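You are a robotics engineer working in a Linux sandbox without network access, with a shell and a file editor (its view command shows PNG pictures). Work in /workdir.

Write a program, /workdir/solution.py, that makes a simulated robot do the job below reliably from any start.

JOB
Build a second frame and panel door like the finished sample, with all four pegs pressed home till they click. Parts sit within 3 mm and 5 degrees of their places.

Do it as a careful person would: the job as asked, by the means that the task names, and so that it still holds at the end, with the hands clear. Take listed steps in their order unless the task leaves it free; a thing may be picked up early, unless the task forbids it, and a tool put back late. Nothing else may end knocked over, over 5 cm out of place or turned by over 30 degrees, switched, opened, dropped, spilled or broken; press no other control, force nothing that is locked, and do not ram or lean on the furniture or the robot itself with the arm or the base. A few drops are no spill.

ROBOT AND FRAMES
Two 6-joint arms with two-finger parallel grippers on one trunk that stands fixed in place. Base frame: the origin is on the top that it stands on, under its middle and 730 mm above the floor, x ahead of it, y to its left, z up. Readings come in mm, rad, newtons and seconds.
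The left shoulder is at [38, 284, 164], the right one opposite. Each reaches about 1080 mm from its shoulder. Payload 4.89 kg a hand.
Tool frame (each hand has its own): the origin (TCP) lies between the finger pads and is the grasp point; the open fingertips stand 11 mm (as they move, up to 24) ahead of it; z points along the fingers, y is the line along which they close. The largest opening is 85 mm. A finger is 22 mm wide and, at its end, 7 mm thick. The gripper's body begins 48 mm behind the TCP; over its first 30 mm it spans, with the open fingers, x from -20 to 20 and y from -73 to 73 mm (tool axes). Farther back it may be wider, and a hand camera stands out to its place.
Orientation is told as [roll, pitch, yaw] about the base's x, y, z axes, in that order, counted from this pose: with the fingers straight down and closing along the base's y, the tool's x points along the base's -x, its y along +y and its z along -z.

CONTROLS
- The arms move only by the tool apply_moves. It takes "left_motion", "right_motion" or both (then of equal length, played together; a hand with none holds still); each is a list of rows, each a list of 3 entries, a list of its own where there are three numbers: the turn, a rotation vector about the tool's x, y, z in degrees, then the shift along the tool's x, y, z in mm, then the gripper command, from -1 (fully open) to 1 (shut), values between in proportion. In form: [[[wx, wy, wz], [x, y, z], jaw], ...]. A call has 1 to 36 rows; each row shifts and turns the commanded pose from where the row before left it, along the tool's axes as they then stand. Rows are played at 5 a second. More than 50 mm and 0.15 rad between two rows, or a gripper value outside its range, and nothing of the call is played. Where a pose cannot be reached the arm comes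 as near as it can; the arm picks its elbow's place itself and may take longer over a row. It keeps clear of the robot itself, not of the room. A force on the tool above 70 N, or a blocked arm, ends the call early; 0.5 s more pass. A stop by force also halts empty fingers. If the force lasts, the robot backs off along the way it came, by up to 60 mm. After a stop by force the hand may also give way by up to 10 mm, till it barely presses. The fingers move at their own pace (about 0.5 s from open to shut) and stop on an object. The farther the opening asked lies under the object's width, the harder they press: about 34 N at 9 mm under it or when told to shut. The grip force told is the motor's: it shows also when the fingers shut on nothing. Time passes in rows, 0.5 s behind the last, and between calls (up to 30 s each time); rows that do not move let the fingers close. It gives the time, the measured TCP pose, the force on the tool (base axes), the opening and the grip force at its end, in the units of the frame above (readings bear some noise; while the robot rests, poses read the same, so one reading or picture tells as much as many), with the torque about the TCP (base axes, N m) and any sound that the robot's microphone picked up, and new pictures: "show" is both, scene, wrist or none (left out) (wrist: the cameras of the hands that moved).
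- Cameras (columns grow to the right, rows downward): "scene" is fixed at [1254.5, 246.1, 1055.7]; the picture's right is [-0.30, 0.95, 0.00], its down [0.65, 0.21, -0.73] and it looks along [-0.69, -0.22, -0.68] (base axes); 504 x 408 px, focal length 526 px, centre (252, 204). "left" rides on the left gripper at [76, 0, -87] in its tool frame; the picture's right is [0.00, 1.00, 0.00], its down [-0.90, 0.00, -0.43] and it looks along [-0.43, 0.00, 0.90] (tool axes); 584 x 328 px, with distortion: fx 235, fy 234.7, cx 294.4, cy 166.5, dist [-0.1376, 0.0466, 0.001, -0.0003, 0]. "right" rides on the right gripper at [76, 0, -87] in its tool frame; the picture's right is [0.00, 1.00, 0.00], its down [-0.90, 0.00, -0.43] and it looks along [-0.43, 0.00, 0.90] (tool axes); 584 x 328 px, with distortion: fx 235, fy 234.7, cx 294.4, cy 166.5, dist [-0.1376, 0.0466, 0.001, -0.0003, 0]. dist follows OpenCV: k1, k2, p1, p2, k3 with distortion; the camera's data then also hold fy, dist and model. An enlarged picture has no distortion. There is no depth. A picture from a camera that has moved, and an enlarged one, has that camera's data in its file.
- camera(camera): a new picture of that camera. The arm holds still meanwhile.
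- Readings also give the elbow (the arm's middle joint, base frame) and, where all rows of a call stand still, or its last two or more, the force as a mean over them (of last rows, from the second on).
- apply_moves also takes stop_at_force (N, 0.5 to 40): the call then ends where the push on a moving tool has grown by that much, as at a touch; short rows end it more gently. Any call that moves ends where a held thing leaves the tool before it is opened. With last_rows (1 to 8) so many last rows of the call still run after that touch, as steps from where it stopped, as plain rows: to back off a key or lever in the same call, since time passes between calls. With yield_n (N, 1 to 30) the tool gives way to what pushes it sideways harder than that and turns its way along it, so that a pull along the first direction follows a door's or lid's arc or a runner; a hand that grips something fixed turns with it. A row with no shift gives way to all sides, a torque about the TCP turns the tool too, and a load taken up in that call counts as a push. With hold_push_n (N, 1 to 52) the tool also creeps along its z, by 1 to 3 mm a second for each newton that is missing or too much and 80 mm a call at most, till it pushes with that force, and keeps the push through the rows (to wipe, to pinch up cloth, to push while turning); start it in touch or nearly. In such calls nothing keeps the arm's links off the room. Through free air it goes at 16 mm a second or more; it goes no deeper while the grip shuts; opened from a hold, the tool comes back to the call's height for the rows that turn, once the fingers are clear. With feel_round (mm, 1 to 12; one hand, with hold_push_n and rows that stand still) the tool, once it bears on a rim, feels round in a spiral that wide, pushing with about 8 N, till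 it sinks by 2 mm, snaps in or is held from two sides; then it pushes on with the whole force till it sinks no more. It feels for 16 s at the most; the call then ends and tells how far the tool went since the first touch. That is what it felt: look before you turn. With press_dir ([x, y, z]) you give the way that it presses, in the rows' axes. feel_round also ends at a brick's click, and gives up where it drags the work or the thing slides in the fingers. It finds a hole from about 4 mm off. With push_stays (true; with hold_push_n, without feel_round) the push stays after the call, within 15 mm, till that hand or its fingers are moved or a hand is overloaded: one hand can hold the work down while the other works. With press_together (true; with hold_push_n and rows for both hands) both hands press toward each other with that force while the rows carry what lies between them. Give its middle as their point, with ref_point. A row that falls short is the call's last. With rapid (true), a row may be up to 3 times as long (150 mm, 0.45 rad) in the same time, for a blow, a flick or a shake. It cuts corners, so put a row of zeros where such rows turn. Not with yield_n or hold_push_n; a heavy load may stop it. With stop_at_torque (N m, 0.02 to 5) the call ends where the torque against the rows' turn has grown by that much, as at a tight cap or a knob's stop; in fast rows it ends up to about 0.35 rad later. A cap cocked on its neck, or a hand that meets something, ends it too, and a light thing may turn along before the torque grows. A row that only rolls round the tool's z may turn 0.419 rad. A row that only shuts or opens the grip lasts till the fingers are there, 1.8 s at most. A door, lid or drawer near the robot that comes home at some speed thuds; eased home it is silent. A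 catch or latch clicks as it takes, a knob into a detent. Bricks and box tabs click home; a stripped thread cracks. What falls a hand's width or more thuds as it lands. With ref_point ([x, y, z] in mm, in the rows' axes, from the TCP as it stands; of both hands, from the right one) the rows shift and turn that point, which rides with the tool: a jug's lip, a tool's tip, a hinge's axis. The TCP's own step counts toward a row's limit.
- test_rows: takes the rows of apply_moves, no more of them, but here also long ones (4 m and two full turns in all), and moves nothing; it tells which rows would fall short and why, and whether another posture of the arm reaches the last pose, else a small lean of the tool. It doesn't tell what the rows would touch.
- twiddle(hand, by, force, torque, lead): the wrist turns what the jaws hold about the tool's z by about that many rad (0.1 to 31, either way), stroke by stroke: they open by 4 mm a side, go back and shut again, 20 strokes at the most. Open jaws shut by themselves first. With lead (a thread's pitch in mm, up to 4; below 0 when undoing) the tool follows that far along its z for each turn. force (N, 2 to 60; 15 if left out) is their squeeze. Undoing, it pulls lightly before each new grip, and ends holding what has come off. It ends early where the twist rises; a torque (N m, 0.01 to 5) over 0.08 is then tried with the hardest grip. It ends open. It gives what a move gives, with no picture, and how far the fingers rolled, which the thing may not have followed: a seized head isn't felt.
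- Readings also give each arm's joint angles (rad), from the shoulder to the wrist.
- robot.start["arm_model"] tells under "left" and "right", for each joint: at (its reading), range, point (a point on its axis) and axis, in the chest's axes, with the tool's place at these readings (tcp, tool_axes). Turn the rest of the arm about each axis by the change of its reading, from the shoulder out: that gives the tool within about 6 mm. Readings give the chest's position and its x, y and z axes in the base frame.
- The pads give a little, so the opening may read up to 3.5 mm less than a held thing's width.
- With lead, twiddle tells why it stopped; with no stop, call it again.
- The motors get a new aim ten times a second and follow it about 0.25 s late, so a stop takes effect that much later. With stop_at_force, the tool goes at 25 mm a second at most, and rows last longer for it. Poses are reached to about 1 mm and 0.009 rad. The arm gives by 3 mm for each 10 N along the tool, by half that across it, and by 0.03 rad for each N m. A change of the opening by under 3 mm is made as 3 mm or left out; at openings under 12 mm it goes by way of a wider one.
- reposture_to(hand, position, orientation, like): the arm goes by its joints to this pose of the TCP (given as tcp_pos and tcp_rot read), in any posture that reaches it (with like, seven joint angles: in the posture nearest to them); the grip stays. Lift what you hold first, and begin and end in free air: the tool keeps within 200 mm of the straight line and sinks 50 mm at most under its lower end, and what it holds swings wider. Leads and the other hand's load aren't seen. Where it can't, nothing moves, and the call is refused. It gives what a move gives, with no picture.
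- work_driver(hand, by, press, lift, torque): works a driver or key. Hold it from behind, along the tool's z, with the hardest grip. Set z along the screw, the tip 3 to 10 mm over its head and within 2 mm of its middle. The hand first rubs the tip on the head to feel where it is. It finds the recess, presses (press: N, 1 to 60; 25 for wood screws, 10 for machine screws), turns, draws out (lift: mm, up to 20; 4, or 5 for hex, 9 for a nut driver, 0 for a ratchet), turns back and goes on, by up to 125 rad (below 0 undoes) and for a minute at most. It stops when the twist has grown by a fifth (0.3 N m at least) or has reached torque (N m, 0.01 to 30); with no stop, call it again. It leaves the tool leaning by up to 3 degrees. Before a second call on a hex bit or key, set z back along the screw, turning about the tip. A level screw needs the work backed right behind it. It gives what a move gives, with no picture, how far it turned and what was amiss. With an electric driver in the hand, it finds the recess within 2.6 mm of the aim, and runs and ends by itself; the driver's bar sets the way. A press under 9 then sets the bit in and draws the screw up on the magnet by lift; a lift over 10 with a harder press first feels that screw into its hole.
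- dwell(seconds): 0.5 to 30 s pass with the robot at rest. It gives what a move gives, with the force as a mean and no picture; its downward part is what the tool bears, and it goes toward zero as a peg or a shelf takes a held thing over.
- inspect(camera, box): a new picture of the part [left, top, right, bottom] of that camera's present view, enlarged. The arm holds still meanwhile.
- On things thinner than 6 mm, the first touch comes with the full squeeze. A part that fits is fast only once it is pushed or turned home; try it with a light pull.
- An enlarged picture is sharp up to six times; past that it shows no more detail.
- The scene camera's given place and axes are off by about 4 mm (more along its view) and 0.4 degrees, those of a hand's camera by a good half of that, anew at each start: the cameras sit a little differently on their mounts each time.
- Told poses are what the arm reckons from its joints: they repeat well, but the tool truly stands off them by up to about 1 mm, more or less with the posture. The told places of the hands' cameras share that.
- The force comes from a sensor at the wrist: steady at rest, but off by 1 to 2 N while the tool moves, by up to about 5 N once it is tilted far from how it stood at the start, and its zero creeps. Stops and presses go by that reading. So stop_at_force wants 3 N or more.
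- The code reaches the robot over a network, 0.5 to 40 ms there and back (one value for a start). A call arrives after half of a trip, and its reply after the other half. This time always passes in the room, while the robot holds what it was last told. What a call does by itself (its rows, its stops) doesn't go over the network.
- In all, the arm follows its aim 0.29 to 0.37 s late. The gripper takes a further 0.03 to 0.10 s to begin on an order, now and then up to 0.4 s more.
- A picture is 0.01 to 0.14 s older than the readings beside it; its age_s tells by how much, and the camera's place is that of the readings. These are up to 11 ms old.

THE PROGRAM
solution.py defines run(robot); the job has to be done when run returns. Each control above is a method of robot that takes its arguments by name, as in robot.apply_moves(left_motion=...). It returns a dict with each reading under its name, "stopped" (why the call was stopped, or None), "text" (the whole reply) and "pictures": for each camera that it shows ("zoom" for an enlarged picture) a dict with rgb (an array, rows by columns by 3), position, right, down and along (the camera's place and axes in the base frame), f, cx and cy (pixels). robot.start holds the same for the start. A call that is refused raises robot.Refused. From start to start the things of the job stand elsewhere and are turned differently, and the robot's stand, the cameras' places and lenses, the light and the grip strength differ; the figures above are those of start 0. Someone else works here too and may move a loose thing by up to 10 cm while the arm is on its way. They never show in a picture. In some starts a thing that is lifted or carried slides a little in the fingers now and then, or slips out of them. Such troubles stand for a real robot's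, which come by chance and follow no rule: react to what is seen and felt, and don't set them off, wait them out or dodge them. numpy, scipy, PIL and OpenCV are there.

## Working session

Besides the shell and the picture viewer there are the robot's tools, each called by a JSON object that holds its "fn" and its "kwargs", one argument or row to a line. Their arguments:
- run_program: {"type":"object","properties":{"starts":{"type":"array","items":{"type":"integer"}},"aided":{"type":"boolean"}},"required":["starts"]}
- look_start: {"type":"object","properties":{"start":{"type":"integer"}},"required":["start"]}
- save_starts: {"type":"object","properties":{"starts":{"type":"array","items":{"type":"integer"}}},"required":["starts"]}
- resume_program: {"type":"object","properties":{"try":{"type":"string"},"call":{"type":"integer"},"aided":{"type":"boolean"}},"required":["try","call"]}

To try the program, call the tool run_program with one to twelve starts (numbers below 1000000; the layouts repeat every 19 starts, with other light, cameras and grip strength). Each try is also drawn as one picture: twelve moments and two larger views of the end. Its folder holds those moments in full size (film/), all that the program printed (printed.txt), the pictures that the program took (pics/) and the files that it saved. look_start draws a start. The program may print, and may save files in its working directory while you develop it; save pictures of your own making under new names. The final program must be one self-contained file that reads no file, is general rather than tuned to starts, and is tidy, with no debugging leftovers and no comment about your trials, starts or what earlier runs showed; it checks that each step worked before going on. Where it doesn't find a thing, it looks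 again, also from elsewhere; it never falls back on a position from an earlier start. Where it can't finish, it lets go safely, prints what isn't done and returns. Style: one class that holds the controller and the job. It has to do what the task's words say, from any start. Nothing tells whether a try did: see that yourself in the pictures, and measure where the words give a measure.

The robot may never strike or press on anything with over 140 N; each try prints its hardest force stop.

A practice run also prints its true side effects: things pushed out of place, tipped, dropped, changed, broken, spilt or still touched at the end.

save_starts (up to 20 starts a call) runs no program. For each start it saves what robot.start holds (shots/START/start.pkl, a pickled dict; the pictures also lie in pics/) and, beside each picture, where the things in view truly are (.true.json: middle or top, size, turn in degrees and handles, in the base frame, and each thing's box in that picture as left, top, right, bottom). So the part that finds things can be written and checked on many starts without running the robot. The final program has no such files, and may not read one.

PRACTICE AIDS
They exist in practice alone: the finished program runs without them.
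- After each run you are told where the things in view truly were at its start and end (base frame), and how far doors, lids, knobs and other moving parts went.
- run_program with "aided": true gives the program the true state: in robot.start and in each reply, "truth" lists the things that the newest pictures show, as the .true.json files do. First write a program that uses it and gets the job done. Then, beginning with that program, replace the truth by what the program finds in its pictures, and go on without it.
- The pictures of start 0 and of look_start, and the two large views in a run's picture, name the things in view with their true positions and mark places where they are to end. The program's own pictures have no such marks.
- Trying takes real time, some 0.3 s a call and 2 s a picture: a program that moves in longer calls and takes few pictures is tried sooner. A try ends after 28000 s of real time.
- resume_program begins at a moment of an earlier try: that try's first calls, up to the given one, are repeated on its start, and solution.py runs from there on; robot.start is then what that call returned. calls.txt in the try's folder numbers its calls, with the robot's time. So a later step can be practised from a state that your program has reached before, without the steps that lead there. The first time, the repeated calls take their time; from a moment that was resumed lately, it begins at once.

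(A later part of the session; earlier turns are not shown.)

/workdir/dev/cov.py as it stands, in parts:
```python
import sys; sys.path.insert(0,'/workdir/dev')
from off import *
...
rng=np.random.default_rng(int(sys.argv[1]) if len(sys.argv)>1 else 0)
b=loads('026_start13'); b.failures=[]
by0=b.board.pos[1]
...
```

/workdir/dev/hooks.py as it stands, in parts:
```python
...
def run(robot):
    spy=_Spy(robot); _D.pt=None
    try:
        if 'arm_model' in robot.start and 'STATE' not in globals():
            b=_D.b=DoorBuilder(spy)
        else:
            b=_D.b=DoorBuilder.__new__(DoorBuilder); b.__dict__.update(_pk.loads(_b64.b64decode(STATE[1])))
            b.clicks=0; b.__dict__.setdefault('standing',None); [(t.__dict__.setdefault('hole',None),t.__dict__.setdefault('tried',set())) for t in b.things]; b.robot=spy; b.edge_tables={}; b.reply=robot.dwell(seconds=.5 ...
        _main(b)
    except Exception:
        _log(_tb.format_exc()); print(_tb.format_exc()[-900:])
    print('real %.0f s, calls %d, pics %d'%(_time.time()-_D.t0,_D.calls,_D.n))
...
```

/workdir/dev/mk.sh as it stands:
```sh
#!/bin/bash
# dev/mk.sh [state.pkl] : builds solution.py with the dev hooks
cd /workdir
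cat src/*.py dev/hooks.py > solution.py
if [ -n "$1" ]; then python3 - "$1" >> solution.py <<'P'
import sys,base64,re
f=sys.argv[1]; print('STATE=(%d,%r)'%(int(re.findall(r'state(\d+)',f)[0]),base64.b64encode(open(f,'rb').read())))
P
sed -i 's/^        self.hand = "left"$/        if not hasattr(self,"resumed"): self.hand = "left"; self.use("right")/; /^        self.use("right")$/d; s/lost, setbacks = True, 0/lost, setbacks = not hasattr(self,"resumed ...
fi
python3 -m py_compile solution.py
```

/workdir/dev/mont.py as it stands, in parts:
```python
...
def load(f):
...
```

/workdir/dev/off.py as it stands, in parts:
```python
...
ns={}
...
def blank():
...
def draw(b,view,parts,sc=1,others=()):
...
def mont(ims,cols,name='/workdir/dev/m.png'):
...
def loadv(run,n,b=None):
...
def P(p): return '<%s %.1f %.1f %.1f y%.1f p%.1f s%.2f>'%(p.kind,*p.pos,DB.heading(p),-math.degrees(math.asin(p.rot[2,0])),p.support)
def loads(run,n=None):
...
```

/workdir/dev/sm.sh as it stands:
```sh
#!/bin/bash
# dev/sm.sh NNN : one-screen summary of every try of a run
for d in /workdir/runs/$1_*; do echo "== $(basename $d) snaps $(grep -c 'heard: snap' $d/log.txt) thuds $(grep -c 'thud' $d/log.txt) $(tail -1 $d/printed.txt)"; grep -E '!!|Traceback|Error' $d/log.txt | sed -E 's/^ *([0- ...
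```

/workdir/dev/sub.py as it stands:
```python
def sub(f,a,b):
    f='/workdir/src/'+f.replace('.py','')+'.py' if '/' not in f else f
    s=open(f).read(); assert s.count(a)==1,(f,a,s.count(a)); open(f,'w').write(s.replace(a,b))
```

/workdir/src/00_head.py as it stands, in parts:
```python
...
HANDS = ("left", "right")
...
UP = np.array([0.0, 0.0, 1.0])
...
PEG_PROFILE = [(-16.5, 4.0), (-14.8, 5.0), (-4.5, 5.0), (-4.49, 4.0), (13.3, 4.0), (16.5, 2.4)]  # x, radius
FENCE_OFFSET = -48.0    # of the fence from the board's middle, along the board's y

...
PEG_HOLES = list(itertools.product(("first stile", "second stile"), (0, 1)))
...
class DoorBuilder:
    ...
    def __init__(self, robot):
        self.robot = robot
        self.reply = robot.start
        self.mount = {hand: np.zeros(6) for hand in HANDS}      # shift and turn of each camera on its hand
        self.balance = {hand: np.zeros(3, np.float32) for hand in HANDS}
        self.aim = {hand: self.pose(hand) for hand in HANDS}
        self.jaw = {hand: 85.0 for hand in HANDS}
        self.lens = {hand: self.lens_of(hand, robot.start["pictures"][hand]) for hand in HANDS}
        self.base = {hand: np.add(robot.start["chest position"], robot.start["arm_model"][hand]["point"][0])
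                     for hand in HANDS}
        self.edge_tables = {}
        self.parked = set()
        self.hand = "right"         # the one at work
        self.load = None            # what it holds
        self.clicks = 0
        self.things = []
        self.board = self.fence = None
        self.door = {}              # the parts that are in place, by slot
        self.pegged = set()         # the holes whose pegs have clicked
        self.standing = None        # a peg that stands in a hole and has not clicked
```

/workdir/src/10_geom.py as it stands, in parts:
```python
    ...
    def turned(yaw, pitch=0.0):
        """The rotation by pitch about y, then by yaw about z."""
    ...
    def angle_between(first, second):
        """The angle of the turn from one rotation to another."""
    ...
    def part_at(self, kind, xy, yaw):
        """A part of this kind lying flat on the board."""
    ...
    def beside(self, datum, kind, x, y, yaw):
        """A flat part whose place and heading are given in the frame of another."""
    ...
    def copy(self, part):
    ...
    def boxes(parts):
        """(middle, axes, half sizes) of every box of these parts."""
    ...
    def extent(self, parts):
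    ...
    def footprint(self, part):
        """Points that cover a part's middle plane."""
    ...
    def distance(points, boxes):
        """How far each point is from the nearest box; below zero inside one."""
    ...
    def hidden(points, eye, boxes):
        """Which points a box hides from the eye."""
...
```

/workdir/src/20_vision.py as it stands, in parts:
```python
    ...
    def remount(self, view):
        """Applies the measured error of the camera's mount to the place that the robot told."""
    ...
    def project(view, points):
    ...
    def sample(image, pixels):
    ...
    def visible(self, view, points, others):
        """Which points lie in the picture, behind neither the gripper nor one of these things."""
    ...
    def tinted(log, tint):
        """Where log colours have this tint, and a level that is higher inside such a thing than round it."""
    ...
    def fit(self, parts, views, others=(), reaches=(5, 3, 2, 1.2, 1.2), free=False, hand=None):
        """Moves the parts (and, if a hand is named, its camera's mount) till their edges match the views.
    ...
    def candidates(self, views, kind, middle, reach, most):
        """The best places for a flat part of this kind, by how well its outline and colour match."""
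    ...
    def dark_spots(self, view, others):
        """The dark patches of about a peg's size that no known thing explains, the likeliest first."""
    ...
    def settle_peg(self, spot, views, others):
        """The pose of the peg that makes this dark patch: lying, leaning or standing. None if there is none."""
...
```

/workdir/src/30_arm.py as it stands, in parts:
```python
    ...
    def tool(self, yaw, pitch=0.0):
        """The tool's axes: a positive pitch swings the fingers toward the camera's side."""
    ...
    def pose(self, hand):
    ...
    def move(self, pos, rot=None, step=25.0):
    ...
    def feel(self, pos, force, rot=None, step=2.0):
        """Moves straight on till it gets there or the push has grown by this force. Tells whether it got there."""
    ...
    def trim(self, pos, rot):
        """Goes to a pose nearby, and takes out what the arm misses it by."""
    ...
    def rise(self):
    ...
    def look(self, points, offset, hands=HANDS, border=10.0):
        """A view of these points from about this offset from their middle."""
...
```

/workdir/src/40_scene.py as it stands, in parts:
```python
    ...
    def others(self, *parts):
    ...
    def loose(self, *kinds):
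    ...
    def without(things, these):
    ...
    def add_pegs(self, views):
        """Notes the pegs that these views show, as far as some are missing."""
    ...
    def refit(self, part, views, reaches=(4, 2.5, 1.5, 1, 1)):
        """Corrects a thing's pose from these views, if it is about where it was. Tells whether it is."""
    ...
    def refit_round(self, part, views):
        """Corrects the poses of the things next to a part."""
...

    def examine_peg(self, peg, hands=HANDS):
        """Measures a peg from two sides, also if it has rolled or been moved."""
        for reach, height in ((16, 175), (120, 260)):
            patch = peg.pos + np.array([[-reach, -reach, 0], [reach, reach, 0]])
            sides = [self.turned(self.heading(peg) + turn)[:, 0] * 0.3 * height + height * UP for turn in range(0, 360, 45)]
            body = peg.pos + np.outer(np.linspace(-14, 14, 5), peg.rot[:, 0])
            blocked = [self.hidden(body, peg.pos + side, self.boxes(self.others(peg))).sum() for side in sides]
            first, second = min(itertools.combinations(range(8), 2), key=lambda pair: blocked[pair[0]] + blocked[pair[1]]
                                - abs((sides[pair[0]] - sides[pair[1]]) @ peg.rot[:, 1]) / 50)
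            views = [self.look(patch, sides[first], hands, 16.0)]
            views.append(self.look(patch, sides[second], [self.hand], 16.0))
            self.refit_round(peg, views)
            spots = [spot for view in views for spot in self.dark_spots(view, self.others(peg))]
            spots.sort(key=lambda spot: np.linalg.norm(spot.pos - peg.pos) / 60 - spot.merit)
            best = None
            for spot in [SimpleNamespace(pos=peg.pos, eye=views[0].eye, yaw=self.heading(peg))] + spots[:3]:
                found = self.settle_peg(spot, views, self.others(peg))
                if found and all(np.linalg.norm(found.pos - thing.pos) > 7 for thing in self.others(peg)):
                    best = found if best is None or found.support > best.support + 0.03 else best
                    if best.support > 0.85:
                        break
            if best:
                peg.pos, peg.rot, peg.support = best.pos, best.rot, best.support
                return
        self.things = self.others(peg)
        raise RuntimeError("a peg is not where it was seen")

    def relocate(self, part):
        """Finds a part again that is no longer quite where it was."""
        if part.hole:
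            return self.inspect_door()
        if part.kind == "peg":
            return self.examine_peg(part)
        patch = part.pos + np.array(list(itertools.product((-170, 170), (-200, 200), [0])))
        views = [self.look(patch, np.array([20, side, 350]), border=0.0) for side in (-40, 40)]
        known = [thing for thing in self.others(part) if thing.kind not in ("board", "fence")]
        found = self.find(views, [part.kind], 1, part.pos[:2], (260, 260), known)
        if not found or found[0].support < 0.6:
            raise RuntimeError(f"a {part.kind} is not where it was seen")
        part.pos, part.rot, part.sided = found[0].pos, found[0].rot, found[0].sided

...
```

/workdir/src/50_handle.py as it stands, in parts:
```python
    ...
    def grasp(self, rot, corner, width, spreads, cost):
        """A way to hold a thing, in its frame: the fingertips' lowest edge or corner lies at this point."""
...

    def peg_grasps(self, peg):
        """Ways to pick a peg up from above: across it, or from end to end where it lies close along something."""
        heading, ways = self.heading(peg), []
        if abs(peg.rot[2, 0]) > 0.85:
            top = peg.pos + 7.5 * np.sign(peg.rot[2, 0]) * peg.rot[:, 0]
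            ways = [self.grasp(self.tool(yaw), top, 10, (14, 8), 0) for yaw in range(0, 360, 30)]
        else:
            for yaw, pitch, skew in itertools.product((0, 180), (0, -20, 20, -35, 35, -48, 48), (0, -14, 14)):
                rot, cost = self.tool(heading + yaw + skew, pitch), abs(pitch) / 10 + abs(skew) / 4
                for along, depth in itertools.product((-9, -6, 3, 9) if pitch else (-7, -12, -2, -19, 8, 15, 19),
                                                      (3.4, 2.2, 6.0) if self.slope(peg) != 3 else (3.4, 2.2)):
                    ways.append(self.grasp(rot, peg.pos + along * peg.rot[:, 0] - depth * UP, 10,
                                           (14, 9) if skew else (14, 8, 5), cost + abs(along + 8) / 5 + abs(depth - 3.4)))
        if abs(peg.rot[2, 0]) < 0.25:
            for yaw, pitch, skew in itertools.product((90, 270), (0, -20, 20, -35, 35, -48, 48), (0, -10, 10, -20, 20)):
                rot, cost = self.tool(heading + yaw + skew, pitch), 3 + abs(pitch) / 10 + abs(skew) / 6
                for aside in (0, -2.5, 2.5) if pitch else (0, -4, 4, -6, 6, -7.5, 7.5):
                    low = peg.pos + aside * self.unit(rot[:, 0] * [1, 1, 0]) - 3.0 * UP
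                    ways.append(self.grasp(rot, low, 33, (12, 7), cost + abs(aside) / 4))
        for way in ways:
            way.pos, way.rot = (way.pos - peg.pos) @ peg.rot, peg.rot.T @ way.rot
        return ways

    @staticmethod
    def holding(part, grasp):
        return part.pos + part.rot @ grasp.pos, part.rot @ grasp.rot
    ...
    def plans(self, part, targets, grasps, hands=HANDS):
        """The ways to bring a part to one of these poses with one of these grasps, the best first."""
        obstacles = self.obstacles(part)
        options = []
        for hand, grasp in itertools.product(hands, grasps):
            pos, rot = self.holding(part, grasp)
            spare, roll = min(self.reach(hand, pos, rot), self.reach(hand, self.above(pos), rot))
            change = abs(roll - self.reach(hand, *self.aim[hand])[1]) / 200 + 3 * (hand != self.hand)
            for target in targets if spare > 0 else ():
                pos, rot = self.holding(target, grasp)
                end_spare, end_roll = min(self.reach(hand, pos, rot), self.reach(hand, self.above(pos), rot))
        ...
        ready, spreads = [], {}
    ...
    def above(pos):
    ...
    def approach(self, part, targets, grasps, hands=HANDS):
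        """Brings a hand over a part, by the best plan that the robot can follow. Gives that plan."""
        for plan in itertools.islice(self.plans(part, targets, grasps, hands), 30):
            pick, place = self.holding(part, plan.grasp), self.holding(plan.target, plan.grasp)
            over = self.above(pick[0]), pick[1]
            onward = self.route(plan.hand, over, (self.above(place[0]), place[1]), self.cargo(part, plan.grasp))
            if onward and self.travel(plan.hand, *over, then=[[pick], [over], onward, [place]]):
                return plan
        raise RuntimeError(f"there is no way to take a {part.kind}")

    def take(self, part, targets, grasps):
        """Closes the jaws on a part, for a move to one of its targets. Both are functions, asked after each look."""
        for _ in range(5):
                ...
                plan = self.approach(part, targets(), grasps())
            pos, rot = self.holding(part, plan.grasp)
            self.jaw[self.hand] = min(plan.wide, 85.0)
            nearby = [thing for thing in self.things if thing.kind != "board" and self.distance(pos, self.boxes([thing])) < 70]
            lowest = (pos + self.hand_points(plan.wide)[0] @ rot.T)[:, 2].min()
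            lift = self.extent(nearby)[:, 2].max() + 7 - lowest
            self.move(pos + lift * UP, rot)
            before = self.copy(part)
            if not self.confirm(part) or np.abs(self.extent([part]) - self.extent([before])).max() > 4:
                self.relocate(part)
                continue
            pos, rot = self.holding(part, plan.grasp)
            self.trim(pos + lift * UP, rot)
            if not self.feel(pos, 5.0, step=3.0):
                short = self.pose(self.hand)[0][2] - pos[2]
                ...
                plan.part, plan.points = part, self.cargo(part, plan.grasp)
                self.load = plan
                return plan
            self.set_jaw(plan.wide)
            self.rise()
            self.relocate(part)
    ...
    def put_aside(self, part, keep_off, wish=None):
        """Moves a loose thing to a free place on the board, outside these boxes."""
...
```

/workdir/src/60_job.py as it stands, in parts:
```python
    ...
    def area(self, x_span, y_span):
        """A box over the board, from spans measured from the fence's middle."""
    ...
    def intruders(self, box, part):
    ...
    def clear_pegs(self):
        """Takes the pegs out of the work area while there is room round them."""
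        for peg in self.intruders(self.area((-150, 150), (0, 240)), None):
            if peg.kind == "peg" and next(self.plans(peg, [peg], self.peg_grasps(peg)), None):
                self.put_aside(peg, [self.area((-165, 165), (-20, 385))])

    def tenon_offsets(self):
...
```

```bash
cd /workdir && cat > /tmp/e.py <<'E'
import sys; sys.path.insert(0,'/workdir/dev')
from sub import sub
s=open('/workdir/src/50_handle.py').read()
i=s.index('    def peg_grasps'); j=s.index('    @staticmethod\n    def holding')
s=s[:i]+'''    def peg_grasps(self, peg):
        """Ways to pick a peg up from above: across it, or from end to end where it lies close along something."""
        heading, slope, ways = self.heading(peg), self.slope(peg), []
        if abs(slope) > 58:
            top = peg.pos - 7.5 * np.sign(slope) * peg.rot[:, 0]
            ways += [self.grasp(self.tool(yaw), top, 10, (14, 8), 0) for yaw in range(0, 360, 30)]
        for yaw, pitch in itertools.product((0, 180), PEG_PITCHES if abs(slope) <= 58 else ()):
            stations = (-9, -6, 3, 9) if pitch else (-7, -12, -2, -19, 8, 15, 19)
            for skew, along, depth in itertools.product((0, -14, 14), stations, (3.4, 2.2, 6.0)):
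                cost = abs(pitch) / 10 + abs(skew) / 4 + abs(along + 8) / 5 + abs(depth - 3.4)
                ways.append(self.grasp(self.tool(heading + yaw + skew, pitch), peg.pos + along * peg.rot[:, 0]
                                       - depth * UP, 10, (14, 9) if skew else (14, 8, 5), cost))
            spots = itertools.product((0, -2.5, 2.5), (3, 1)) if pitch else zip((0, -4, 4, -6, 6, -7.5, 7.5), [3] * 7)
            for (aside, depth), skew in itertools.product(spots, (0, -10, 10, -20, 20) if abs(slope) < 15 else ()):
                cost = 3 + abs(pitch) / 10 + abs(skew) / 6 + abs(aside) / 4 + 2 * (3 - depth)
                low = peg.pos + aside * self.turned(heading + skew)[:, 1] - depth * UP
                ways.append(self.grasp(self.tool(heading + yaw + 90 + skew, pitch), low, 33, (12, 7), cost))
        for way in ways:
            way.pos, way.rot = (way.pos - peg.pos) @ peg.rot, peg.rot.T @ way.rot
        return ways

'''+s[j:]
open('/workdir/src/50_handle.py','w').write(s)
sub('00_head','FENCE_OFFSET =','PEG_PITCHES = (0, -20, 20, -35, 35, -48, 48)     # of the fingers, when they pick a peg up\nFENCE_OFFSET =')
sub('00_head','        self.clicks = 0\n','        self.misses = []            # the hand poses at which a grasp has failed\n        self.clicks = 0\n')
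sub('50_handle','''            for target in targets if spare > 0 else ():
''','''            change += 5 * sum(self.alike((pos, rot), miss, 5) for miss in self.misses)
            for target in targets if spare > 0 else ():
''')
sub('10_geom','''    @staticmethod
    def heading(part):''','''    def alike(self, first, second, apart):
        """Whether two poses are at most this far apart and hardly turned against each other."""
        return np.linalg.norm(first[0] - second[0]) < apart and self.angle_between(first[1], second[1]) < 9

    @staticmethod
    def heading(part):''')
sub('50_handle','''        for plan in itertools.islice(self.plans(part, targets, grasps, hands), 30):
            pick, place = self.holding(part, plan.grasp), self.holding(plan.target, plan.grasp)
            over = self.above(pick[0]), pick[1]
''','''        barred = []
        for plan in self.plans(part, targets, grasps, hands):
            pick, place = self.holding(part, plan.grasp), self.holding(plan.target, plan.grasp)
            if any(hand == plan.hand and self.alike(pick, first, 25) and self.alike(place, second, 25)
                   for hand, first, second in barred):
                continue
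            over = self.above(pick[0]), pick[1]
''')
sub('50_handle','''                return plan
        raise RuntimeError(f"there is no way to take''','''                return plan
            barred.append((plan.hand, pick, place))
            if len(barred) == 80:
                break
        raise RuntimeError(f"there is no way to take''')
sub('50_handle','''            pos, rot = self.holding(part, plan.grasp)
            self.trim(pos + lift * UP, rot)
            if not self.feel(pos, 5.0, step=3.0):
                short = self.pose(self.hand)[0][2] - pos[2]
                if short > 2.5:
                    self.rise()
                    self.relocate(part)
                    continue
                self.move(pos + (short + 1.0) * UP)
''','''            pos, rot = self.holding(part, plan.grasp)
            self.misses.append((pos, rot))
            self.trim(pos + lift * UP, rot)
            touched = not self.feel(pos, 5.0, step=3.0)
            short = self.pose(self.hand)[0] - pos
            if short[2] > 2.5 or np.linalg.norm(short) > 4:
                self.aim[self.hand] = self.pose(self.hand)
                self.rise()
                self.relocate(part)
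                continue
            if touched:
                self.move(pos + (short[2] + 1.0) * UP)
''')
sub('50_handle','''                self.load = plan
                return plan
''','''                self.load = plan
                self.misses.pop()
                return plan
''')
s=open('/workdir/src/40_scene.py').read()
i=s.index('    def examine_peg'); j=s.index('    def relocate')
s=s[:i]+'''    def peg_views(self, peg, reach, height):
        """Two views of the patch round a peg, from the sides where it is least hidden."""
        patch = peg.pos + np.array([[-reach, -reach, 0], [reach, reach, 0]])
        sides = [height * (0.3 * self.turned(self.heading(peg) + turn)[:, 0] + UP) for turn in range(0, 360, 45)]
        body = peg.pos + np.outer(np.linspace(-14, 14, 5), peg.rot[:, 0])
        blocked = [self.hidden(body, peg.pos + side, self.boxes(self.others(peg))).sum() for side in sides]
        first, second = min(itertools.combinations(range(8), 2), key=lambda pair: blocked[pair[0]] + blocked[pair[1]]
                            - abs((sides[pair[0]] - sides[pair[1]]) @ peg.rot[:, 1]) / 50)
        return [self.look(patch, sides[first], HANDS, 16.0), self.look(patch, sides[second], [self.hand], 16.0)]

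    def examine_peg(self, peg):
        """Measures a peg and its neighbours, also if they have rolled or been moved."""
        for reach, height in ((16, 175), (120, 260)):
            views = self.peg_views(peg, reach, height)
            self.refit_round(peg, views)
            spots = [spot for view in views for spot in self.dark_spots(view, self.others(peg))]
            spots.sort(key=lambda spot: np.linalg.norm(spot.pos - peg.pos) / 60 - spot.merit)
            best, best_merit = None, 0.0
            for spot in [SimpleNamespace(pos=peg.pos, eye=views[0].eye, yaw=self.heading(peg))] + spots[:3]:
                found = self.settle_peg(spot, views, self.others(peg))
                if found and all(np.linalg.norm(found.pos - thing.pos) > 7 for thing in self.others(peg)):
                    merit = found.support - (0.45 if np.linalg.norm(found.pos - peg.pos) < 20 else 0.62)
                    if merit > best_merit:
                        best, best_merit = found, merit
                    if best_merit > 0.35:
                        break
            if best:
                peg.pos, peg.rot, peg.support = best.pos, best.rot, best.support
                shown = [other for other in self.without(self.loose("peg"), [peg])
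                         if all(self.visible(view, self.extent([other]), []).all() for view in views)]
                self.things = self.others(*(other for other in shown if not self.refit(other, views)))
                return self.add_pegs(views)
        self.things = self.others(peg)
        raise RuntimeError("a peg is not where it was seen")

'''+s[j:]
open('/workdir/src/40_scene.py','w').write(s)
sub('60_job','''        for peg in self.intruders(self.area((-150, 150), (0, 240)), None):
            if peg.kind == "peg" and next(self.plans(peg, [peg], self.peg_grasps(peg)), None):
                self.put_aside(peg, [self.area((-165, 165), (-20, 385))])
''','''        for _ in PEG_HOLES:
            for peg in self.intruders(self.area((-150, 150), (0, 240)), None):
                if peg.kind == "peg" and next(self.plans(peg, [peg], self.peg_grasps(peg)), None):
                    self.put_aside(peg, [self.area((-165, 165), (-20, 385))])
                    break
''')
E
python3 /tmp/e.py
sed -i 's/b.failures=\[\]/b.misses=[]/' dev/cov.py
sed -i "s/b.clicks=0; b.__dict__.setdefault('standing',None);/b.clicks=0; b.__dict__.setdefault('standing',None); b.__dict__.setdefault('misses',[]);/" dev/hooks.py
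python3 dev/cov.py 1 300; dev/mk.sh
```

```text
0 300 0.29437331835428876 [ 1.32740809  4.5331809   6.45703985  8.09432897 10.4437039 ]
```

{"fn": "run_program", "kwargs": {
  "starts": [1,4,9,15,2,6],
  "aided": true
}}

```text
start 1: the program ran to its end; ended at 1202 s after 815 calls; force stops 0; side effects: none; picture: runs/030_start1/film.png
truly, at the start (base frame, mm): door stile middle [348.0, 498.0, 22.0], turned -90.0 degrees; narrow door rail middle [402.0, -172.0, 22.0], turned 90.0 degrees; wide door rail middle [480.0, -172.0, 22.0], turned 90.0 degrees; wide door rail middle [324.0, -172.0, 22.0], turned -90.0 degrees; raised panel middle [461.0, 362.0, 22.0], turned -20.0 degrees; raised panel middle [234.0, 283.0, 22.0], turned -27.0 degrees; dark peg middle [190.0, -298.0, 15.0], turned 171.0 degrees; door stile middle [341.0, 121.0, 22.0], turned 114.0 degrees; panel door parts board middle [360.0, 0.0, 8.0], turned 90.0 degrees; peg block middle [232.0, -172.0, 20.0], turned 90.0 degrees
truly, at the end (base frame, mm): door stile middle [362.0, -18.0, 22.0], turned 90.0 degrees; narrow door rail middle [362.0, 74.0, 22.0], turned 90.0 degrees; wide door rail middle [249.0, 74.0, 22.0], turned -90.0 degrees; wide door rail middle [476.0, 73.0, 22.0], turned 90.0 degrees; raised panel middle [417.0, 74.0, 22.0], turned -90.0 degrees; raised panel middle [306.0, 74.0, 22.0], turned -90.0 degrees; dark peg middle [476.0, 156.0, 30.0], turned -164.0 degrees; door stile middle [363.0, 165.0, 22.0], turned -90.0 degrees
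Setback: there is no way to take a peg
Setback: a move was stopped: stopped in row 7 (left hand): the held thing left the tool; the commanded pose is now the measured one
real 1102 s, calls 815, pics 191

start 4: the program ran to its end; ended at 1082 s after 697 calls; force stops 0; side effects: none; picture: runs/030_start4/film.png
truly, at the start (base frame, mm): door stile middle [414.0, 441.0, 20.0], turned -106.0 degrees; narrow door rail middle [473.0, -271.0, 22.0], turned 58.0 degrees; wide door rail middle [466.0, -15.0, 22.0], turned 175.0 degrees; wide door rail middle [324.0, -272.0, 22.0], turned -90.0 degrees; raised panel middle [492.0, 235.0, 22.0], turned -110.0 degrees; raised panel middle [168.0, 193.0, 20.0], turned 12.0 degrees; dark peg middle [200.0, -197.0, 15.0], turned 124.0 degrees; dark peg middle [172.0, -286.0, 10.0], turned -147.0 degrees; dark peg middle [194.0, -349.0, 15.0], turned -158.0 degrees; door stile middle [348.0, -118.0, 22.0], turned 90.0 degrees; panel door parts board middle [360.0, -100.0, 8.0], turned 90.0 degrees; peg block middle [232.0, -272.0, 20.0], turned 90.0 degrees
truly, at the end (base frame, mm): door stile middle [350.0, 65.0, 22.0], turned -90.0 degrees; narrow door rail middle [349.0, -27.0, 22.0], turned 90.0 degrees; wide door rail middle [463.0, -27.0, 22.0], turned 90.0 degrees; wide door rail middle [236.0, -27.0, 22.0], turned -90.0 degrees; raised panel middle [404.0, -26.0, 22.0], turned -90.0 degrees; raised panel middle [293.0, -27.0, 22.0], turned 90.0 degrees; dark peg middle [236.0, 57.0, 30.0], turned -133.0 degrees; door stile middle [349.0, -118.0, 22.0], turned 90.0 degrees
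real 995 s, calls 697, pics 137

start 9: the program ran to its end; ended at 991 s after 663 calls; force stops 0; side effects: none; picture: runs/030_start9/film.png
truly, at the start (base frame, mm): door stile middle [443.0, 524.0, 22.0], turned 28.0 degrees; narrow door rail middle [544.0, -198.0, 18.0], turned -90.0 degrees; wide door rail middle [480.0, -172.0, 22.0], turned 90.0 degrees; wide door rail middle [324.0, -172.0, 22.0], turned -90.0 degrees; raised panel middle [485.0, 209.0, 22.0], turned 96.0 degrees; raised panel middle [212.0, 239.0, 22.0], turned -8.0 degrees; door stile middle [327.0, 26.0, 22.0], turned -102.0 degrees; panel door parts board middle [360.0, 0.0, 8.0], turned 90.0 degrees
truly, at the end (base frame, mm): door stile middle [359.0, 165.0, 22.0], turned -90.0 degrees; narrow door rail middle [358.0, 73.0, 22.0], turned -90.0 degrees; wide door rail middle [472.0, 73.0, 22.0], turned 90.0 degrees; wide door rail middle [245.0, 73.0, 22.0], turned -90.0 degrees; raised panel middle [414.0, 74.0, 22.0], turned 90.0 degrees; raised panel middle [302.0, 73.0, 22.0], turned -90.0 degrees; dark peg middle [472.0, 157.0, 30.0], turned -165.0 degrees; door stile middle [359.0, -18.0, 22.0], turned 90.0 degrees
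real 864 s, calls 663, pics 146

start 15: the program ran to its end; ended at 1143 s after 741 calls; force stops 0; side effects: none; picture: runs/030_start15/film.png
truly, at the start (base frame, mm): door stile middle [298.0, 539.0, 22.0], turned -96.0 degrees; narrow door rail middle [402.0, -122.0, 22.0], turned 90.0 degrees; wide door rail middle [480.0, -122.0, 22.0], turned 90.0 degrees; wide door rail middle [324.0, -122.0, 22.0], turned -90.0 degrees; raised panel middle [471.0, 410.0, 22.0], turned -144.0 degrees; raised panel middle [235.0, 313.0, 22.0], turned 177.0 degrees; dark peg middle [279.0, 41.0, 15.0], turned -97.0 degrees; dark peg middle [262.0, -131.0, 15.0], turned -5.0 degrees; door stile middle [351.0, 151.0, 22.0], turned -112.0 degrees; panel door parts board middle [360.0, 50.0, 8.0], turned 90.0 degrees; split spindle middle [236.0, 635.0, 82.0], turned 90.0 degrees; turned knob middle [225.0, 712.0, 193.0], turned 90.0 degrees; peg block middle [232.0, -122.0, 20.0], turned 90.0 degrees
truly, at the end (base frame, mm): door stile middle [360.0, 215.0, 22.0], turned -90.0 degrees; narrow door rail middle [360.0, 123.0, 22.0], turned 90.0 degrees; wide door rail middle [474.0, 123.0, 22.0], turned 90.0 degrees; wide door rail middle [247.0, 123.0, 22.0], turned -90.0 degrees; raised panel middle [415.0, 123.0, 22.0], turned -90.0 degrees; raised panel middle [305.0, 124.0, 22.0], turned -90.0 degrees; dark peg middle [473.0, 206.0, 30.0], turned -164.0 degrees; door stile middle [361.0, 32.0, 22.0], turned 90.0 degrees
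real 1026 s, calls 741, pics 153

start 2: the program ran to its end; ended at 1252 s after 880 calls; force stops 0; side effects: none; picture: runs/030_start2/film.png
truly, at the start (base frame, mm): door stile middle [295.0, 488.0, 22.0], turned 0.0 degrees; narrow door rail middle [402.0, -172.0, 22.0], turned 90.0 degrees; wide door rail middle [480.0, -172.0, 22.0], turned 90.0 degrees; wide door rail middle [324.0, -172.0, 22.0], turned -90.0 degrees; raised panel middle [482.0, 241.0, 22.0], turned 133.0 degrees; raised panel middle [195.0, 243.0, 22.0], turned 96.0 degrees; door stile middle [348.0, -18.0, 22.0], turned 90.0 degrees; finished sample door middle [348.0, -408.0, 29.0], turned 90.0 degrees; panel door parts board middle [360.0, 0.0, 8.0], turned 90.0 degrees; peg block middle [232.0, -172.0, 20.0], turned 90.0 degrees
truly, at the end (base frame, mm): door stile middle [346.0, 166.0, 22.0], turned -90.0 degrees; narrow door rail middle [346.0, 74.0, 22.0], turned 90.0 degrees; wide door rail middle [460.0, 73.0, 22.0], turned 90.0 degrees; wide door rail middle [233.0, 75.0, 22.0], turned -90.0 degrees; raised panel middle [402.0, 74.0, 22.0], turned 90.0 degrees; raised panel middle [291.0, 74.0, 22.0], turned -90.0 degrees; dark peg middle [233.0, 158.0, 30.0], turned -132.0 degrees; door stile middle [346.0, -18.0, 22.0], turned 90.0 degrees
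Setback: a move was stopped: stopped in row 5 (right hand): the held thing left the tool; the commanded pose is now the measured one
Setback: a move was stopped: stopped in row 6 (left hand): the held thing left the tool; the commanded pose is now the measured one
Setback: a move was stopped: stopped in row 14 (right hand): the held thing left the tool; the commanded pose is now the measured one
Setback: a peg could not be gripped
real 1090 s, calls 880, pics 210

start 6: the program ran to its end; ended at 526 s after 178 calls; force stops 0; side effects: none; picture: runs/030_start6/film.png
truly, at the start (base frame, mm): door stile middle [348.0, 498.0, 22.0], turned -90.0 degrees; narrow door rail middle [402.0, -172.0, 22.0], turned 90.0 degrees; wide door rail middle [480.0, -172.0, 22.0], turned 90.0 degrees; wide door rail middle [420.0, 44.0, 22.0], turned 2.0 degrees; raised panel middle [434.0, 353.0, 22.0], turned 110.0 degrees; raised panel middle [269.0, 286.0, 22.0], turned 106.0 degrees; door stile middle [348.0, -18.0, 22.0], turned 90.0 degrees; panel door parts board middle [360.0, 0.0, 8.0], turned 90.0 degrees; peg block middle [232.0, -172.0, 20.0], turned 90.0 degrees
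truly, at the end (base frame, mm): door stile middle [348.0, 498.0, 22.0], turned -90.0 degrees; narrow door rail middle [402.0, -172.0, 22.0], turned 90.0 degrees; wide door rail middle [480.0, -172.0, 22.0], turned 90.0 degrees; wide door rail middle [420.0, 44.0, 22.0], turned 2.0 degrees; raised panel middle [434.0, 353.0, 22.0], turned 110.0 degrees; raised panel middle [269.0, 286.0, 22.0], turned 106.0 degrees; dark peg middle [191.0, -6.0, 15.0], turned -93.0 degrees; dark peg middle [197.0, -124.0, 15.0], turned 171.0 degrees; dark peg middle [180.0, -243.0, 12.0], turned -152.0 degrees; dark peg middle [160.0, -275.0, 5.0], turned 88.0 degrees; door stile middle [348.0, -18.0, 22.0], turned 90.0 degrees
Setback: the way into the door cannot be cleared
Setback: the way into the door cannot be cleared
Setback: the way into the door cannot be cleared
Setback: the way into the door cannot be cleared
Setback: the way into the door cannot be cleared
Setback: the way into the door cannot be cleared
Setback: the way into the door cannot be cleared
Setback: the way into the door cannot be cleared
Not done: first stile, near rail, far rail, middle rail, near panel, far panel, second stile, 4 of the pegs
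real 617 s, calls 178, pics 84
```

```bash
cd /workdir && dev/sm.sh 030 && dev/lg.sh 030_start6 | head -70
```

```text
== 030_start1 snaps 4 thuds 0 real 1102 s, calls 815, pics 191
  447 !! there is no way to take a peg
  482 !! row 7 (left hand): the held thing left the tool
== 030_start15 snaps 4 thuds 0 real 1026 s, calls 741, pics 153
== 030_start2 snaps 4 thuds 0 real 1090 s, calls 880, pics 210
  175 !! row 5 (right hand): the held thing left the tool
  285 !! row 6 (left hand): the held thing left the tool
  361 !! row 14 (right hand): the held thing left the tool
  668 !! a peg could not be gripped
== 030_start4 snaps 4 thuds 0 real 995 s, calls 697, pics 137
== 030_start6 snaps 0 thuds 0 real 617 s, calls 178, pics 84
  44 !! a wide rail cannot be moved aside
  44 !! the way into the door cannot be cleared
  63 !! a wide rail cannot be moved aside
  63 !! the way into the door cannot be cleared
  82 !! a wide rail cannot be moved aside
  82 !! the way into the door cannot be cleared
  101 !! a wide rail cannot be moved aside
  101 !! the way into the door cannot be cleared
  120 !! a wide rail cannot be moved aside
  120 !! the way into the door cannot be cleared
  139 !! a wide rail cannot be moved aside
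  139 !! the way into the door cannot be cleared
Not done: first stile, near rail, far rail, middle rail, near panel, far panel, second stile, 4 of the pegs
== 030_start9 snaps 4 thuds 0 real 864 s, calls 663, pics 146
```

```bash
cd /workdir && ls runs/030_start6 | head; sed -n 1,75p runs/030_start6/log.txt | grep -v ' snap ' | cut -c1-170; ls runs/030_start6/film
```

```text
calls.txt
film
film.png
log.txt
pics
printed.txt
solution.py
state0042.pkl
state0061.pkl
state0080.pkl
   0     0  park
   1     2  let_go
   1     2  survey
   9    10      calibrate (<v1 f362> <v2 f362> <v3 f360> <v4 f362>)
  21    45    mount right [ 1.97  0.25 -3.91] [-0.106 -0.183  0.237]
  21    45      park
  30    59      calibrate (<v11 f363> <v12 f363> <v13 f362> <v14 f364>)
  42    85    mount left [-0.71  0.26 -4.52] [ 0.247 -0.067  0.036]
  42   117    <sample 346.5 -408.4 22.0 y-0.1 s1.00> 
  42   117    <block 231.2 -172.2 20.0 y-90.1 s0.98> 
  42   117    <stile 348.3 498.8 22.0 y179.9 s0.99> d[0.3 0.8 0.0] y-90
  42   117    <stile 347.3 -17.7 22.0 y-0.1 s0.94> d[-0.7 0.3 -0.0] y90
  42   117    <narrow rail 401.6 -172.6 22.0 y-90.2 s0.94> d[-0.4 -0.6 0.0] y90
  42   117    <wide rail 420.1 43.5 22.0 y2.0 s0.93> d[0.1 -0.5 0.0] y2
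  42   117    <wide rail 479.6 -172.7 22.0 y-90.1 s0.90> d[-0.4 -0.7 0.0] y90
  42   117    <panel 435.1 353.1 22.0 y-70.3 s0.93> d[1.1 0.1 0.0] y110
  42   117    <panel 270.0 286.5 22.0 y-73.7 s0.89> d[1.0 0.5 0.0] y106
  42   117    <board 359.5 4.1 5.5 y-0.2 s0.00> 
  42   117    <fence 359.4 -43.9 13.5 y-0.2 s0.00> 
  42   117    <peg 196.2 -123.4 17.4 y68.5 t-5.7 s0.86> 
  42   117    <peg 191.0 -6.3 17.7 y-163.9 t12.0 s0.75> 
  42   117    <peg 159.3 -273.8 6.1 y164.3 t9.5 s0.77> 
  42   117  === STEP, state saved
  42   117    inspect_door
  44   127  door
  44   127  clear_pegs
  44   127  fit_part (first stile)
  44   127    choose (first stile <stile 347.6 -17.9 22.0 y-0.2 s0.94>)
  44   127    make_room ([359.5 0.3 13.5] R(-0.2,-180.0) [143.0 37.5 60.0]) <stile 347.6 -17.9 22.0 y-0.2 s0.94>
  44   127      put_aside <wide rail 420.2 43.2 22.0 y1.9 s0.68> (([359.9 141.8 13.5] R(-0.2,-180.0) [165.0 202.5 60.0]) ([359.5 0.3 13.5] R(-0.2,-180.0) [143.0 37.5 60.0
  44   129        !! a wide rail cannot be moved aside
  44   129      put_aside <wide rail 420.2 43.2 22.0 y1.9 s0.68> (([359.5 0.3 13.5] R(-0.2,-180.0) [143.0 37.5 60.0]) ([359.5 0.3 13.5] R(-0.2,-180.0) [143.0 37.5 60.0]))
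  44   136        !! a wide rail cannot be moved aside
  44   136      put_aside <wide rail 420.2 43.2 22.0 y1.9 s0.68> (([359.9 141.8 13.5] R(-0.2,-180.0) [165.0 202.5 60.0]) ([359.5 0.3 13.5] R(-0.2,-180.0) [143.0 37.5 60.0
  44   137        !! a wide rail cannot be moved aside
  44   137      put_aside <wide rail 420.2 43.2 22.0 y1.9 s0.68> (([359.5 0.3 13.5] R(-0.2,-180.0) [143.0 37.5 60.0]) ([359.5 0.3 13.5] R(-0.2,-180.0) [143.0 37.5 60.0]))
  44   143        !! a wide rail cannot be moved aside
  44   143      put_aside <wide rail 420.2 43.2 22.0 y1.9 s0.68> (([359.9 141.8 13.5] R(-0.2,-180.0) [165.0 202.5 60.0]) ([359.5 0.3 13.5] R(-0.2,-180.0) [143.0 37.5 60.0
  44   143        !! a wide rail cannot be moved aside
  44   143      put_aside <wide rail 420.2 43.2 22.0 y1.9 s0.68> (([359.5 0.3 13.5] R(-0.2,-180.0) [143.0 37.5 60.0]) ([359.5 0.3 13.5] R(-0.2,-180.0) [143.0 37.5 60.0]))
  44   146        !! a wide rail cannot be moved aside
  44   146      put_aside <wide rail 420.2 43.2 22.0 y1.9 s0.68> (([359.9 141.8 13.5] R(-0.2,-180.0) [165.0 202.5 60.0]) ([359.5 0.3 13.5] R(-0.2,-180.0) [143.0 37.5 60.0
  44   147        !! a wide rail cannot be moved aside
  44   147      put_aside <wide rail 420.2 43.2 22.0 y1.9 s0.68> (([359.5 0.3 13.5] R(-0.2,-180.0) [143.0 37.5 60.0]) ([359.5 0.3 13.5] R(-0.2,-180.0) [143.0 37.5 60.0]))
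  44   150        !! a wide rail cannot be moved aside
  44   150      put_aside <wide rail 420.2 43.2 22.0 y1.9 s0.68> (([359.9 141.8 13.5] R(-0.2,-180.0) [165.0 202.5 60.0]) ([359.5 0.3 13.5] R(-0.2,-180.0) [143.0 37.5 60.0
  44   151        !! a wide rail cannot be moved aside
  44   151      put_aside <wide rail 420.2 43.2 22.0 y1.9 s0.68> (([359.5 0.3 13.5] R(-0.2,-180.0) [143.0 37.5 60.0]) ([359.5 0.3 13.5] R(-0.2,-180.0) [143.0 37.5 60.0]))
  44   154        !! a wide rail cannot be moved aside
  44   154      put_aside <wide rail 420.2 43.2 22.0 y1.9 s0.68> (([359.9 141.8 13.5] R(-0.2,-180.0) [165.0 202.5 60.0]) ([359.5 0.3 13.5] R(-0.2,-180.0) [143.0 37.5 60.0
  44   154        !! a wide rail cannot be moved aside
  44   154      put_aside <wide rail 420.2 43.2 22.0 y1.9 s0.68> (([359.5 0.3 13.5] R(-0.2,-180.0) [143.0 37.5 60.0]) ([359.5 0.3 13.5] R(-0.2,-180.0) [143.0 37.5 60.0]))
  44   158        !! a wide rail cannot be moved aside
  44   158      put_aside <wide rail 420.2 43.2 22.0 y1.9 s0.68> (([359.9 141.8 13.5] R(-0.2,-180.0) [165.0 202.5 60.0]) ([359.5 0.3 13.5] R(-0.2,-180.0) [143.0 37.5 60.0
00_0s.png
01_23s.png
02_35s.png
03_65s.png
04_101s.png
05_152s.png
06_193s.png
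07_251s.png
08_324s.png
09_410s.png
10_468s.png
11_526s.png
```

{"fn": "look_start", "kwargs": {
  "start": 6
}}

```text
t: 0.0
left_tcp_pos: [567.7, 388.4, 354.3]
left_tcp_rot: [0.0, 0.0, 0.0]
left_wrist_force: [0.1, -0.2, 0.1]
left_moment: [0.03, 0.01, 0.0]
left_opening: 85.1
left_gripper_force: 0.1
left_joint angles: [-0.204, -0.003, 0.0, 1.555, 1.553, 1.571, -0.204]
left_elbow: [60.0, 413.0, 588.9]
right_tcp_pos: [472.1, -49.5, 359.3]
right_tcp_rot: [0.0, 0.0, 0.0]
right_wrist_force: [0.1, 0.0, 0.0]
right_moment: [0.0, 0.02, 0.0]
right_opening: 85.1
right_gripper_force: 0.0
right_joint angles: [0.489, 0.108, 0.0, 1.424, 1.532, 1.571, 0.489]
right_elbow: [97.0, -391.8, 586.8]
chest position: [0.1, -0.0, 164.1]
chest axes: [[1.0, -0.0002, 0.0], [0.0002, 1.0, 0.0], [0.0, 0.0, 1.0]]
pictures: runs/031_start6/pics/000_scene.png, runs/031_start6/pics/000_right.png, runs/031_start6/pics/000_left.png
```

View /workdir/runs/031_start6/pics/000_scene.png

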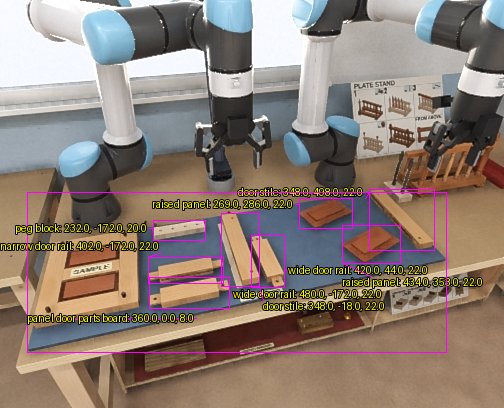

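```bash
cd /workdir && cat > /tmp/a.py <<'E'
import sys; sys.path.insert(0,'dev')
from off import *
ims=[]
for n in (1,4,21):
    b,v=loadv('030_start6',n)
    ims.append(np.clip(v.rgb,0,255).astype(np.uint8))
b,v=loadv('030_start6',21)
ims.append(draw(b,v,[t for t in b.things if t.kind!='peg']))
print(ims[0].shape)
mont(ims,2)
E
python3 /tmp/a.py
```

```text
(327, 584, 3)
```

View /workdir/dev/m.png

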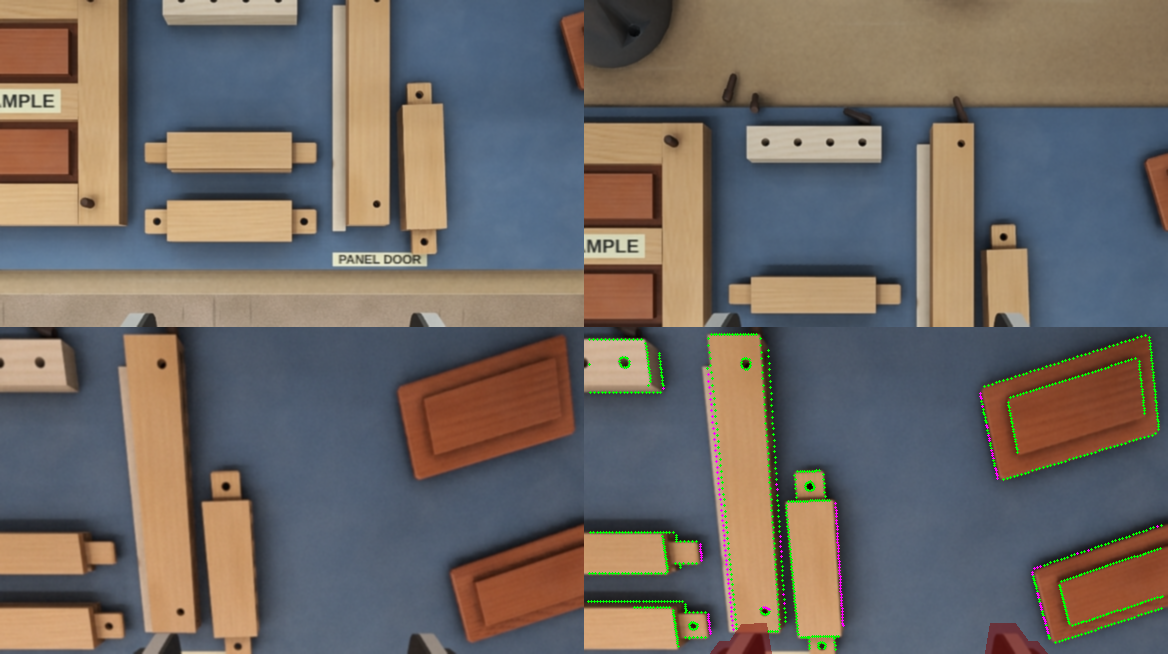

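```bash
cd /workdir && cat > /tmp/a.py <<'E'
import sys; sys.path.insert(0,'dev')
from off import *
BY={0:-100,3:-100,4:-100,7:-100,14:-100,15:50}
b=blank()
K={'door stile':'stile','narrow door rail':'narrow rail','wide door rail':'wide rail','raised panel':'panel','peg block':'block','finished sample door':'sample'}
out={}
for i in range(19):
    D=pickle.load(open(f'/workdir/dev/data/s{i}.pkl','rb'))
    seen={}
    for d in D:
        for t in d.get('truth') or []:
            if t['name'] in K: seen[tuple(np.round(t['centre']))]=t
    parts=[b.part_at(K[t['name']],t['centre'],t['yaw']-90) for t in seen.values()]
    by=BY.get(i,0)
    parts.append(b.part_at('fence',[360,by-48],0)); parts[-1].pos[2]=22
    gaps=[]
    for a in range(len(parts)):
        for c in range(a):
            g=min(b.distance(b.footprint(parts[a]),b.boxes([parts[c]])).min(),b.distance(b.footprint(parts[c]),b.boxes([parts[a]])).min())
            if g<24 and {parts[a].kind,parts[c].kind}&set(ns['WOODEN']): gaps.append('%s/%s %.0f'%(parts[a].kind[:5],parts[c].kind[:5],g))
    print(i,len(parts),gaps,[(t['name'][:8],t['tilt']) for t in seen.values() if t['tilt']>1])
E
python3 /tmp/a.py
cat > /tmp/b.py <<'E'
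import sys; sys.path.insert(0,'dev')
from off import *
b=loads('030_start6',42)
views=[]
for n in (1,2,3,4,11,12,13,14):
    bb,v=loadv('030_start6',n); bb.mount=b.mount; bb.remount(v); views.append(v)
known=[t for t in b.things if t.kind not in('board','fence','peg')]
boards=b.candidates(views,'board',ns['TABLE'][0],(330,800),1)
board=b.fit(boards,views,(),(8,5,3,2)); print(P(board))
def whiteness(fence):
    top=b.footprint(fence)*[1,1,0]+16.2*UP
    logs=[b.sample(v.log,b.project(v,top))[b.visible(v,top,known)] for v in views]
    white,level=b.tinted(np.vstack(logs),'white')
    return np.sum(white*np.exp(level))/(len(level)+100),len(level)
for y in range(-62,-30,3):
    f=b.beside(board,'fence',0,y,0); print(y,P(f),whiteness(f),P(b.fit([b.copy(f)],views,known)))
E
python3 /tmp/b.py
```

```text
0 10 ['wide /narro -11', 'wide /narro -11', 'wide /wide  -10', 'stile/panel 8', 'block/narro -2', 'block/wide  -9'] []
1 10 ['wide /narro -11', 'wide /narro -11', 'wide /wide  -10', 'block/narro -2', 'block/wide  -9'] []
2 10 ['wide /narro -11', 'wide /narro -11', 'wide /wide  -10', 'block/narro -2', 'block/wide  -9', 'fence/stile 0'] []
3 10 ['wide /narro -11', 'wide /narro -11', 'wide /wide  -4', 'block/narro 1', 'block/wide  -9'] []
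4 10 ['wide /narro -3', 'stile/wide  -11', 'block/wide  -9', 'fence/stile 0'] [('door sti', 9), ('raised p', 7)]
5 10 ['wide /narro -11', 'stile/wide  -11', 'block/narro -2', 'fence/wide  7', 'fence/stile 0'] []
6 10 ['wide /narro -11', 'panel/panel 23', 'stile/wide  -11', 'block/narro -2', 'fence/wide  -3', 'fence/stile 0'] []
7 10 ['wide /narro -11', 'wide /narro -11', 'wide /wide  16', 'block/narro -2', 'block/wide  -9', 'fence/stile 0'] []
8 10 ['wide /narro -11', 'wide /narro -11', 'wide /wide  -11', 'block/narro -2', 'block/wide  -9', 'fence/stile 0'] []
9 10 ['wide /narro -11', 'wide /wide  -10', 'block/wide  -9', 'fence/stile 16'] [('narrow d', 25)]
10 10 ['wide /narro -11', 'wide /narro -11', 'wide /wide  -10', 'stile/panel 9', 'block/narro -2', 'block/wide  -9', 'fence/stile 15'] []
11 10 ['wide /narro -11', 'wide /narro -11', 'wide /wide  -10', 'block/narro -2', 'block/wide  -9'] []
12 10 ['wide /wide  -11', 'stile/narro -11', 'block/wide  20', 'block/wide  -9', 'fence/narro 6', 'fence/stile 0'] []
13 10 ['wide /narro -11', 'wide /narro -11', 'wide /wide  -10', 'block/narro -2', 'block/wide  -9', 'fence/stile 0'] []
14 10 ['stile/narro -4', 'stile/wide  23', 'block/wide  -9', 'fence/narro -3', 'fence/stile 0'] []
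15 10 ['wide /narro -11', 'wide /narro -11', 'wide /wide  -10', 'panel/stile 22', 'stile/panel 14', 'block/narro -2', 'block/wide  -9'] []
16 10 ['wide /narro -11', 'stile/wide  23', 'block/wide  -9', 'fence/stile 0'] []
17 10 ['wide /narro -11', 'stile/wide  -2', 'block/narro -2'] []
18 10 ['wide /narro -11', 'wide /narro -11', 'wide /wide  12', 'block/narro -2', 'block/wide  -9', 'fence/stile 6'] []
<board 359.4 -48.9 5.5 y-0.2 p0.0 s0.66>
-62 <fence 359.2 -110.9 13.5 y-0.2 p0.0 s0.00> (np.float32(3.92568), 355) <fence 359.2 -110.6 13.5 y-0.2 p0.0 s0.08>
-59 <fence 359.2 -107.9 13.5 y-0.2 p0.0 s0.00> (np.float32(4.129828), 361) <fence 359.2 -108.0 13.5 y-0.3 p-0.0 s0.06>
-56 <fence 359.2 -104.9 13.5 y-0.2 p0.0 s0.00> (np.float32(3.9362657), 368) <fence 359.2 -105.1 13.5 y-0.2 p0.0 s0.11>
-53 <fence 359.2 -101.9 13.5 y-0.2 p0.0 s0.00> (np.float32(3.8853538), 385) <fence 359.2 -101.9 13.5 y-0.0 p0.0 s0.07>
-50 <fence 359.2 -98.9 13.5 y-0.2 p0.0 s0.00> (np.float32(3.8379214), 393) <fence 359.2 -99.1 13.5 y0.1 p0.0 s0.10>
-47 <fence 359.2 -95.9 13.5 y-0.2 p0.0 s0.00> (np.float32(4.672044), 412) <fence 359.2 -96.4 13.5 y-0.8 p0.0 s0.07>
-44 <fence 359.2 -92.9 13.5 y-0.2 p0.0 s0.00> (np.float32(2.403831), 422) <fence 359.3 -93.3 13.5 y-0.4 p-0.0 s0.05>
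-41 <fence 359.2 -89.9 13.5 y-0.2 p0.0 s0.00> (np.float32(2.779681), 434) <fence 359.3 -89.7 13.5 y0.1 p-0.0 s0.06>
-38 <fence 359.2 -86.9 13.5 y-0.2 p0.0 s0.00> (np.float32(1.5348376), 444) <fence 359.3 -88.1 13.5 y0.1 p-0.0 s0.07>
-35 <fence 359.2 -83.9 13.5 y-0.2 p0.0 s0.00> (np.float32(2.6852753), 460) <fence 359.2 -84.3 13.5 y-0.2 p-0.0 s0.06>
-32 <fence 359.3 -80.9 13.5 y-0.2 p0.0 s0.00> (np.float32(2.738844), 473) <fence 358.5 -81.7 13.5 y0.1 p-0.0 s0.10>
```

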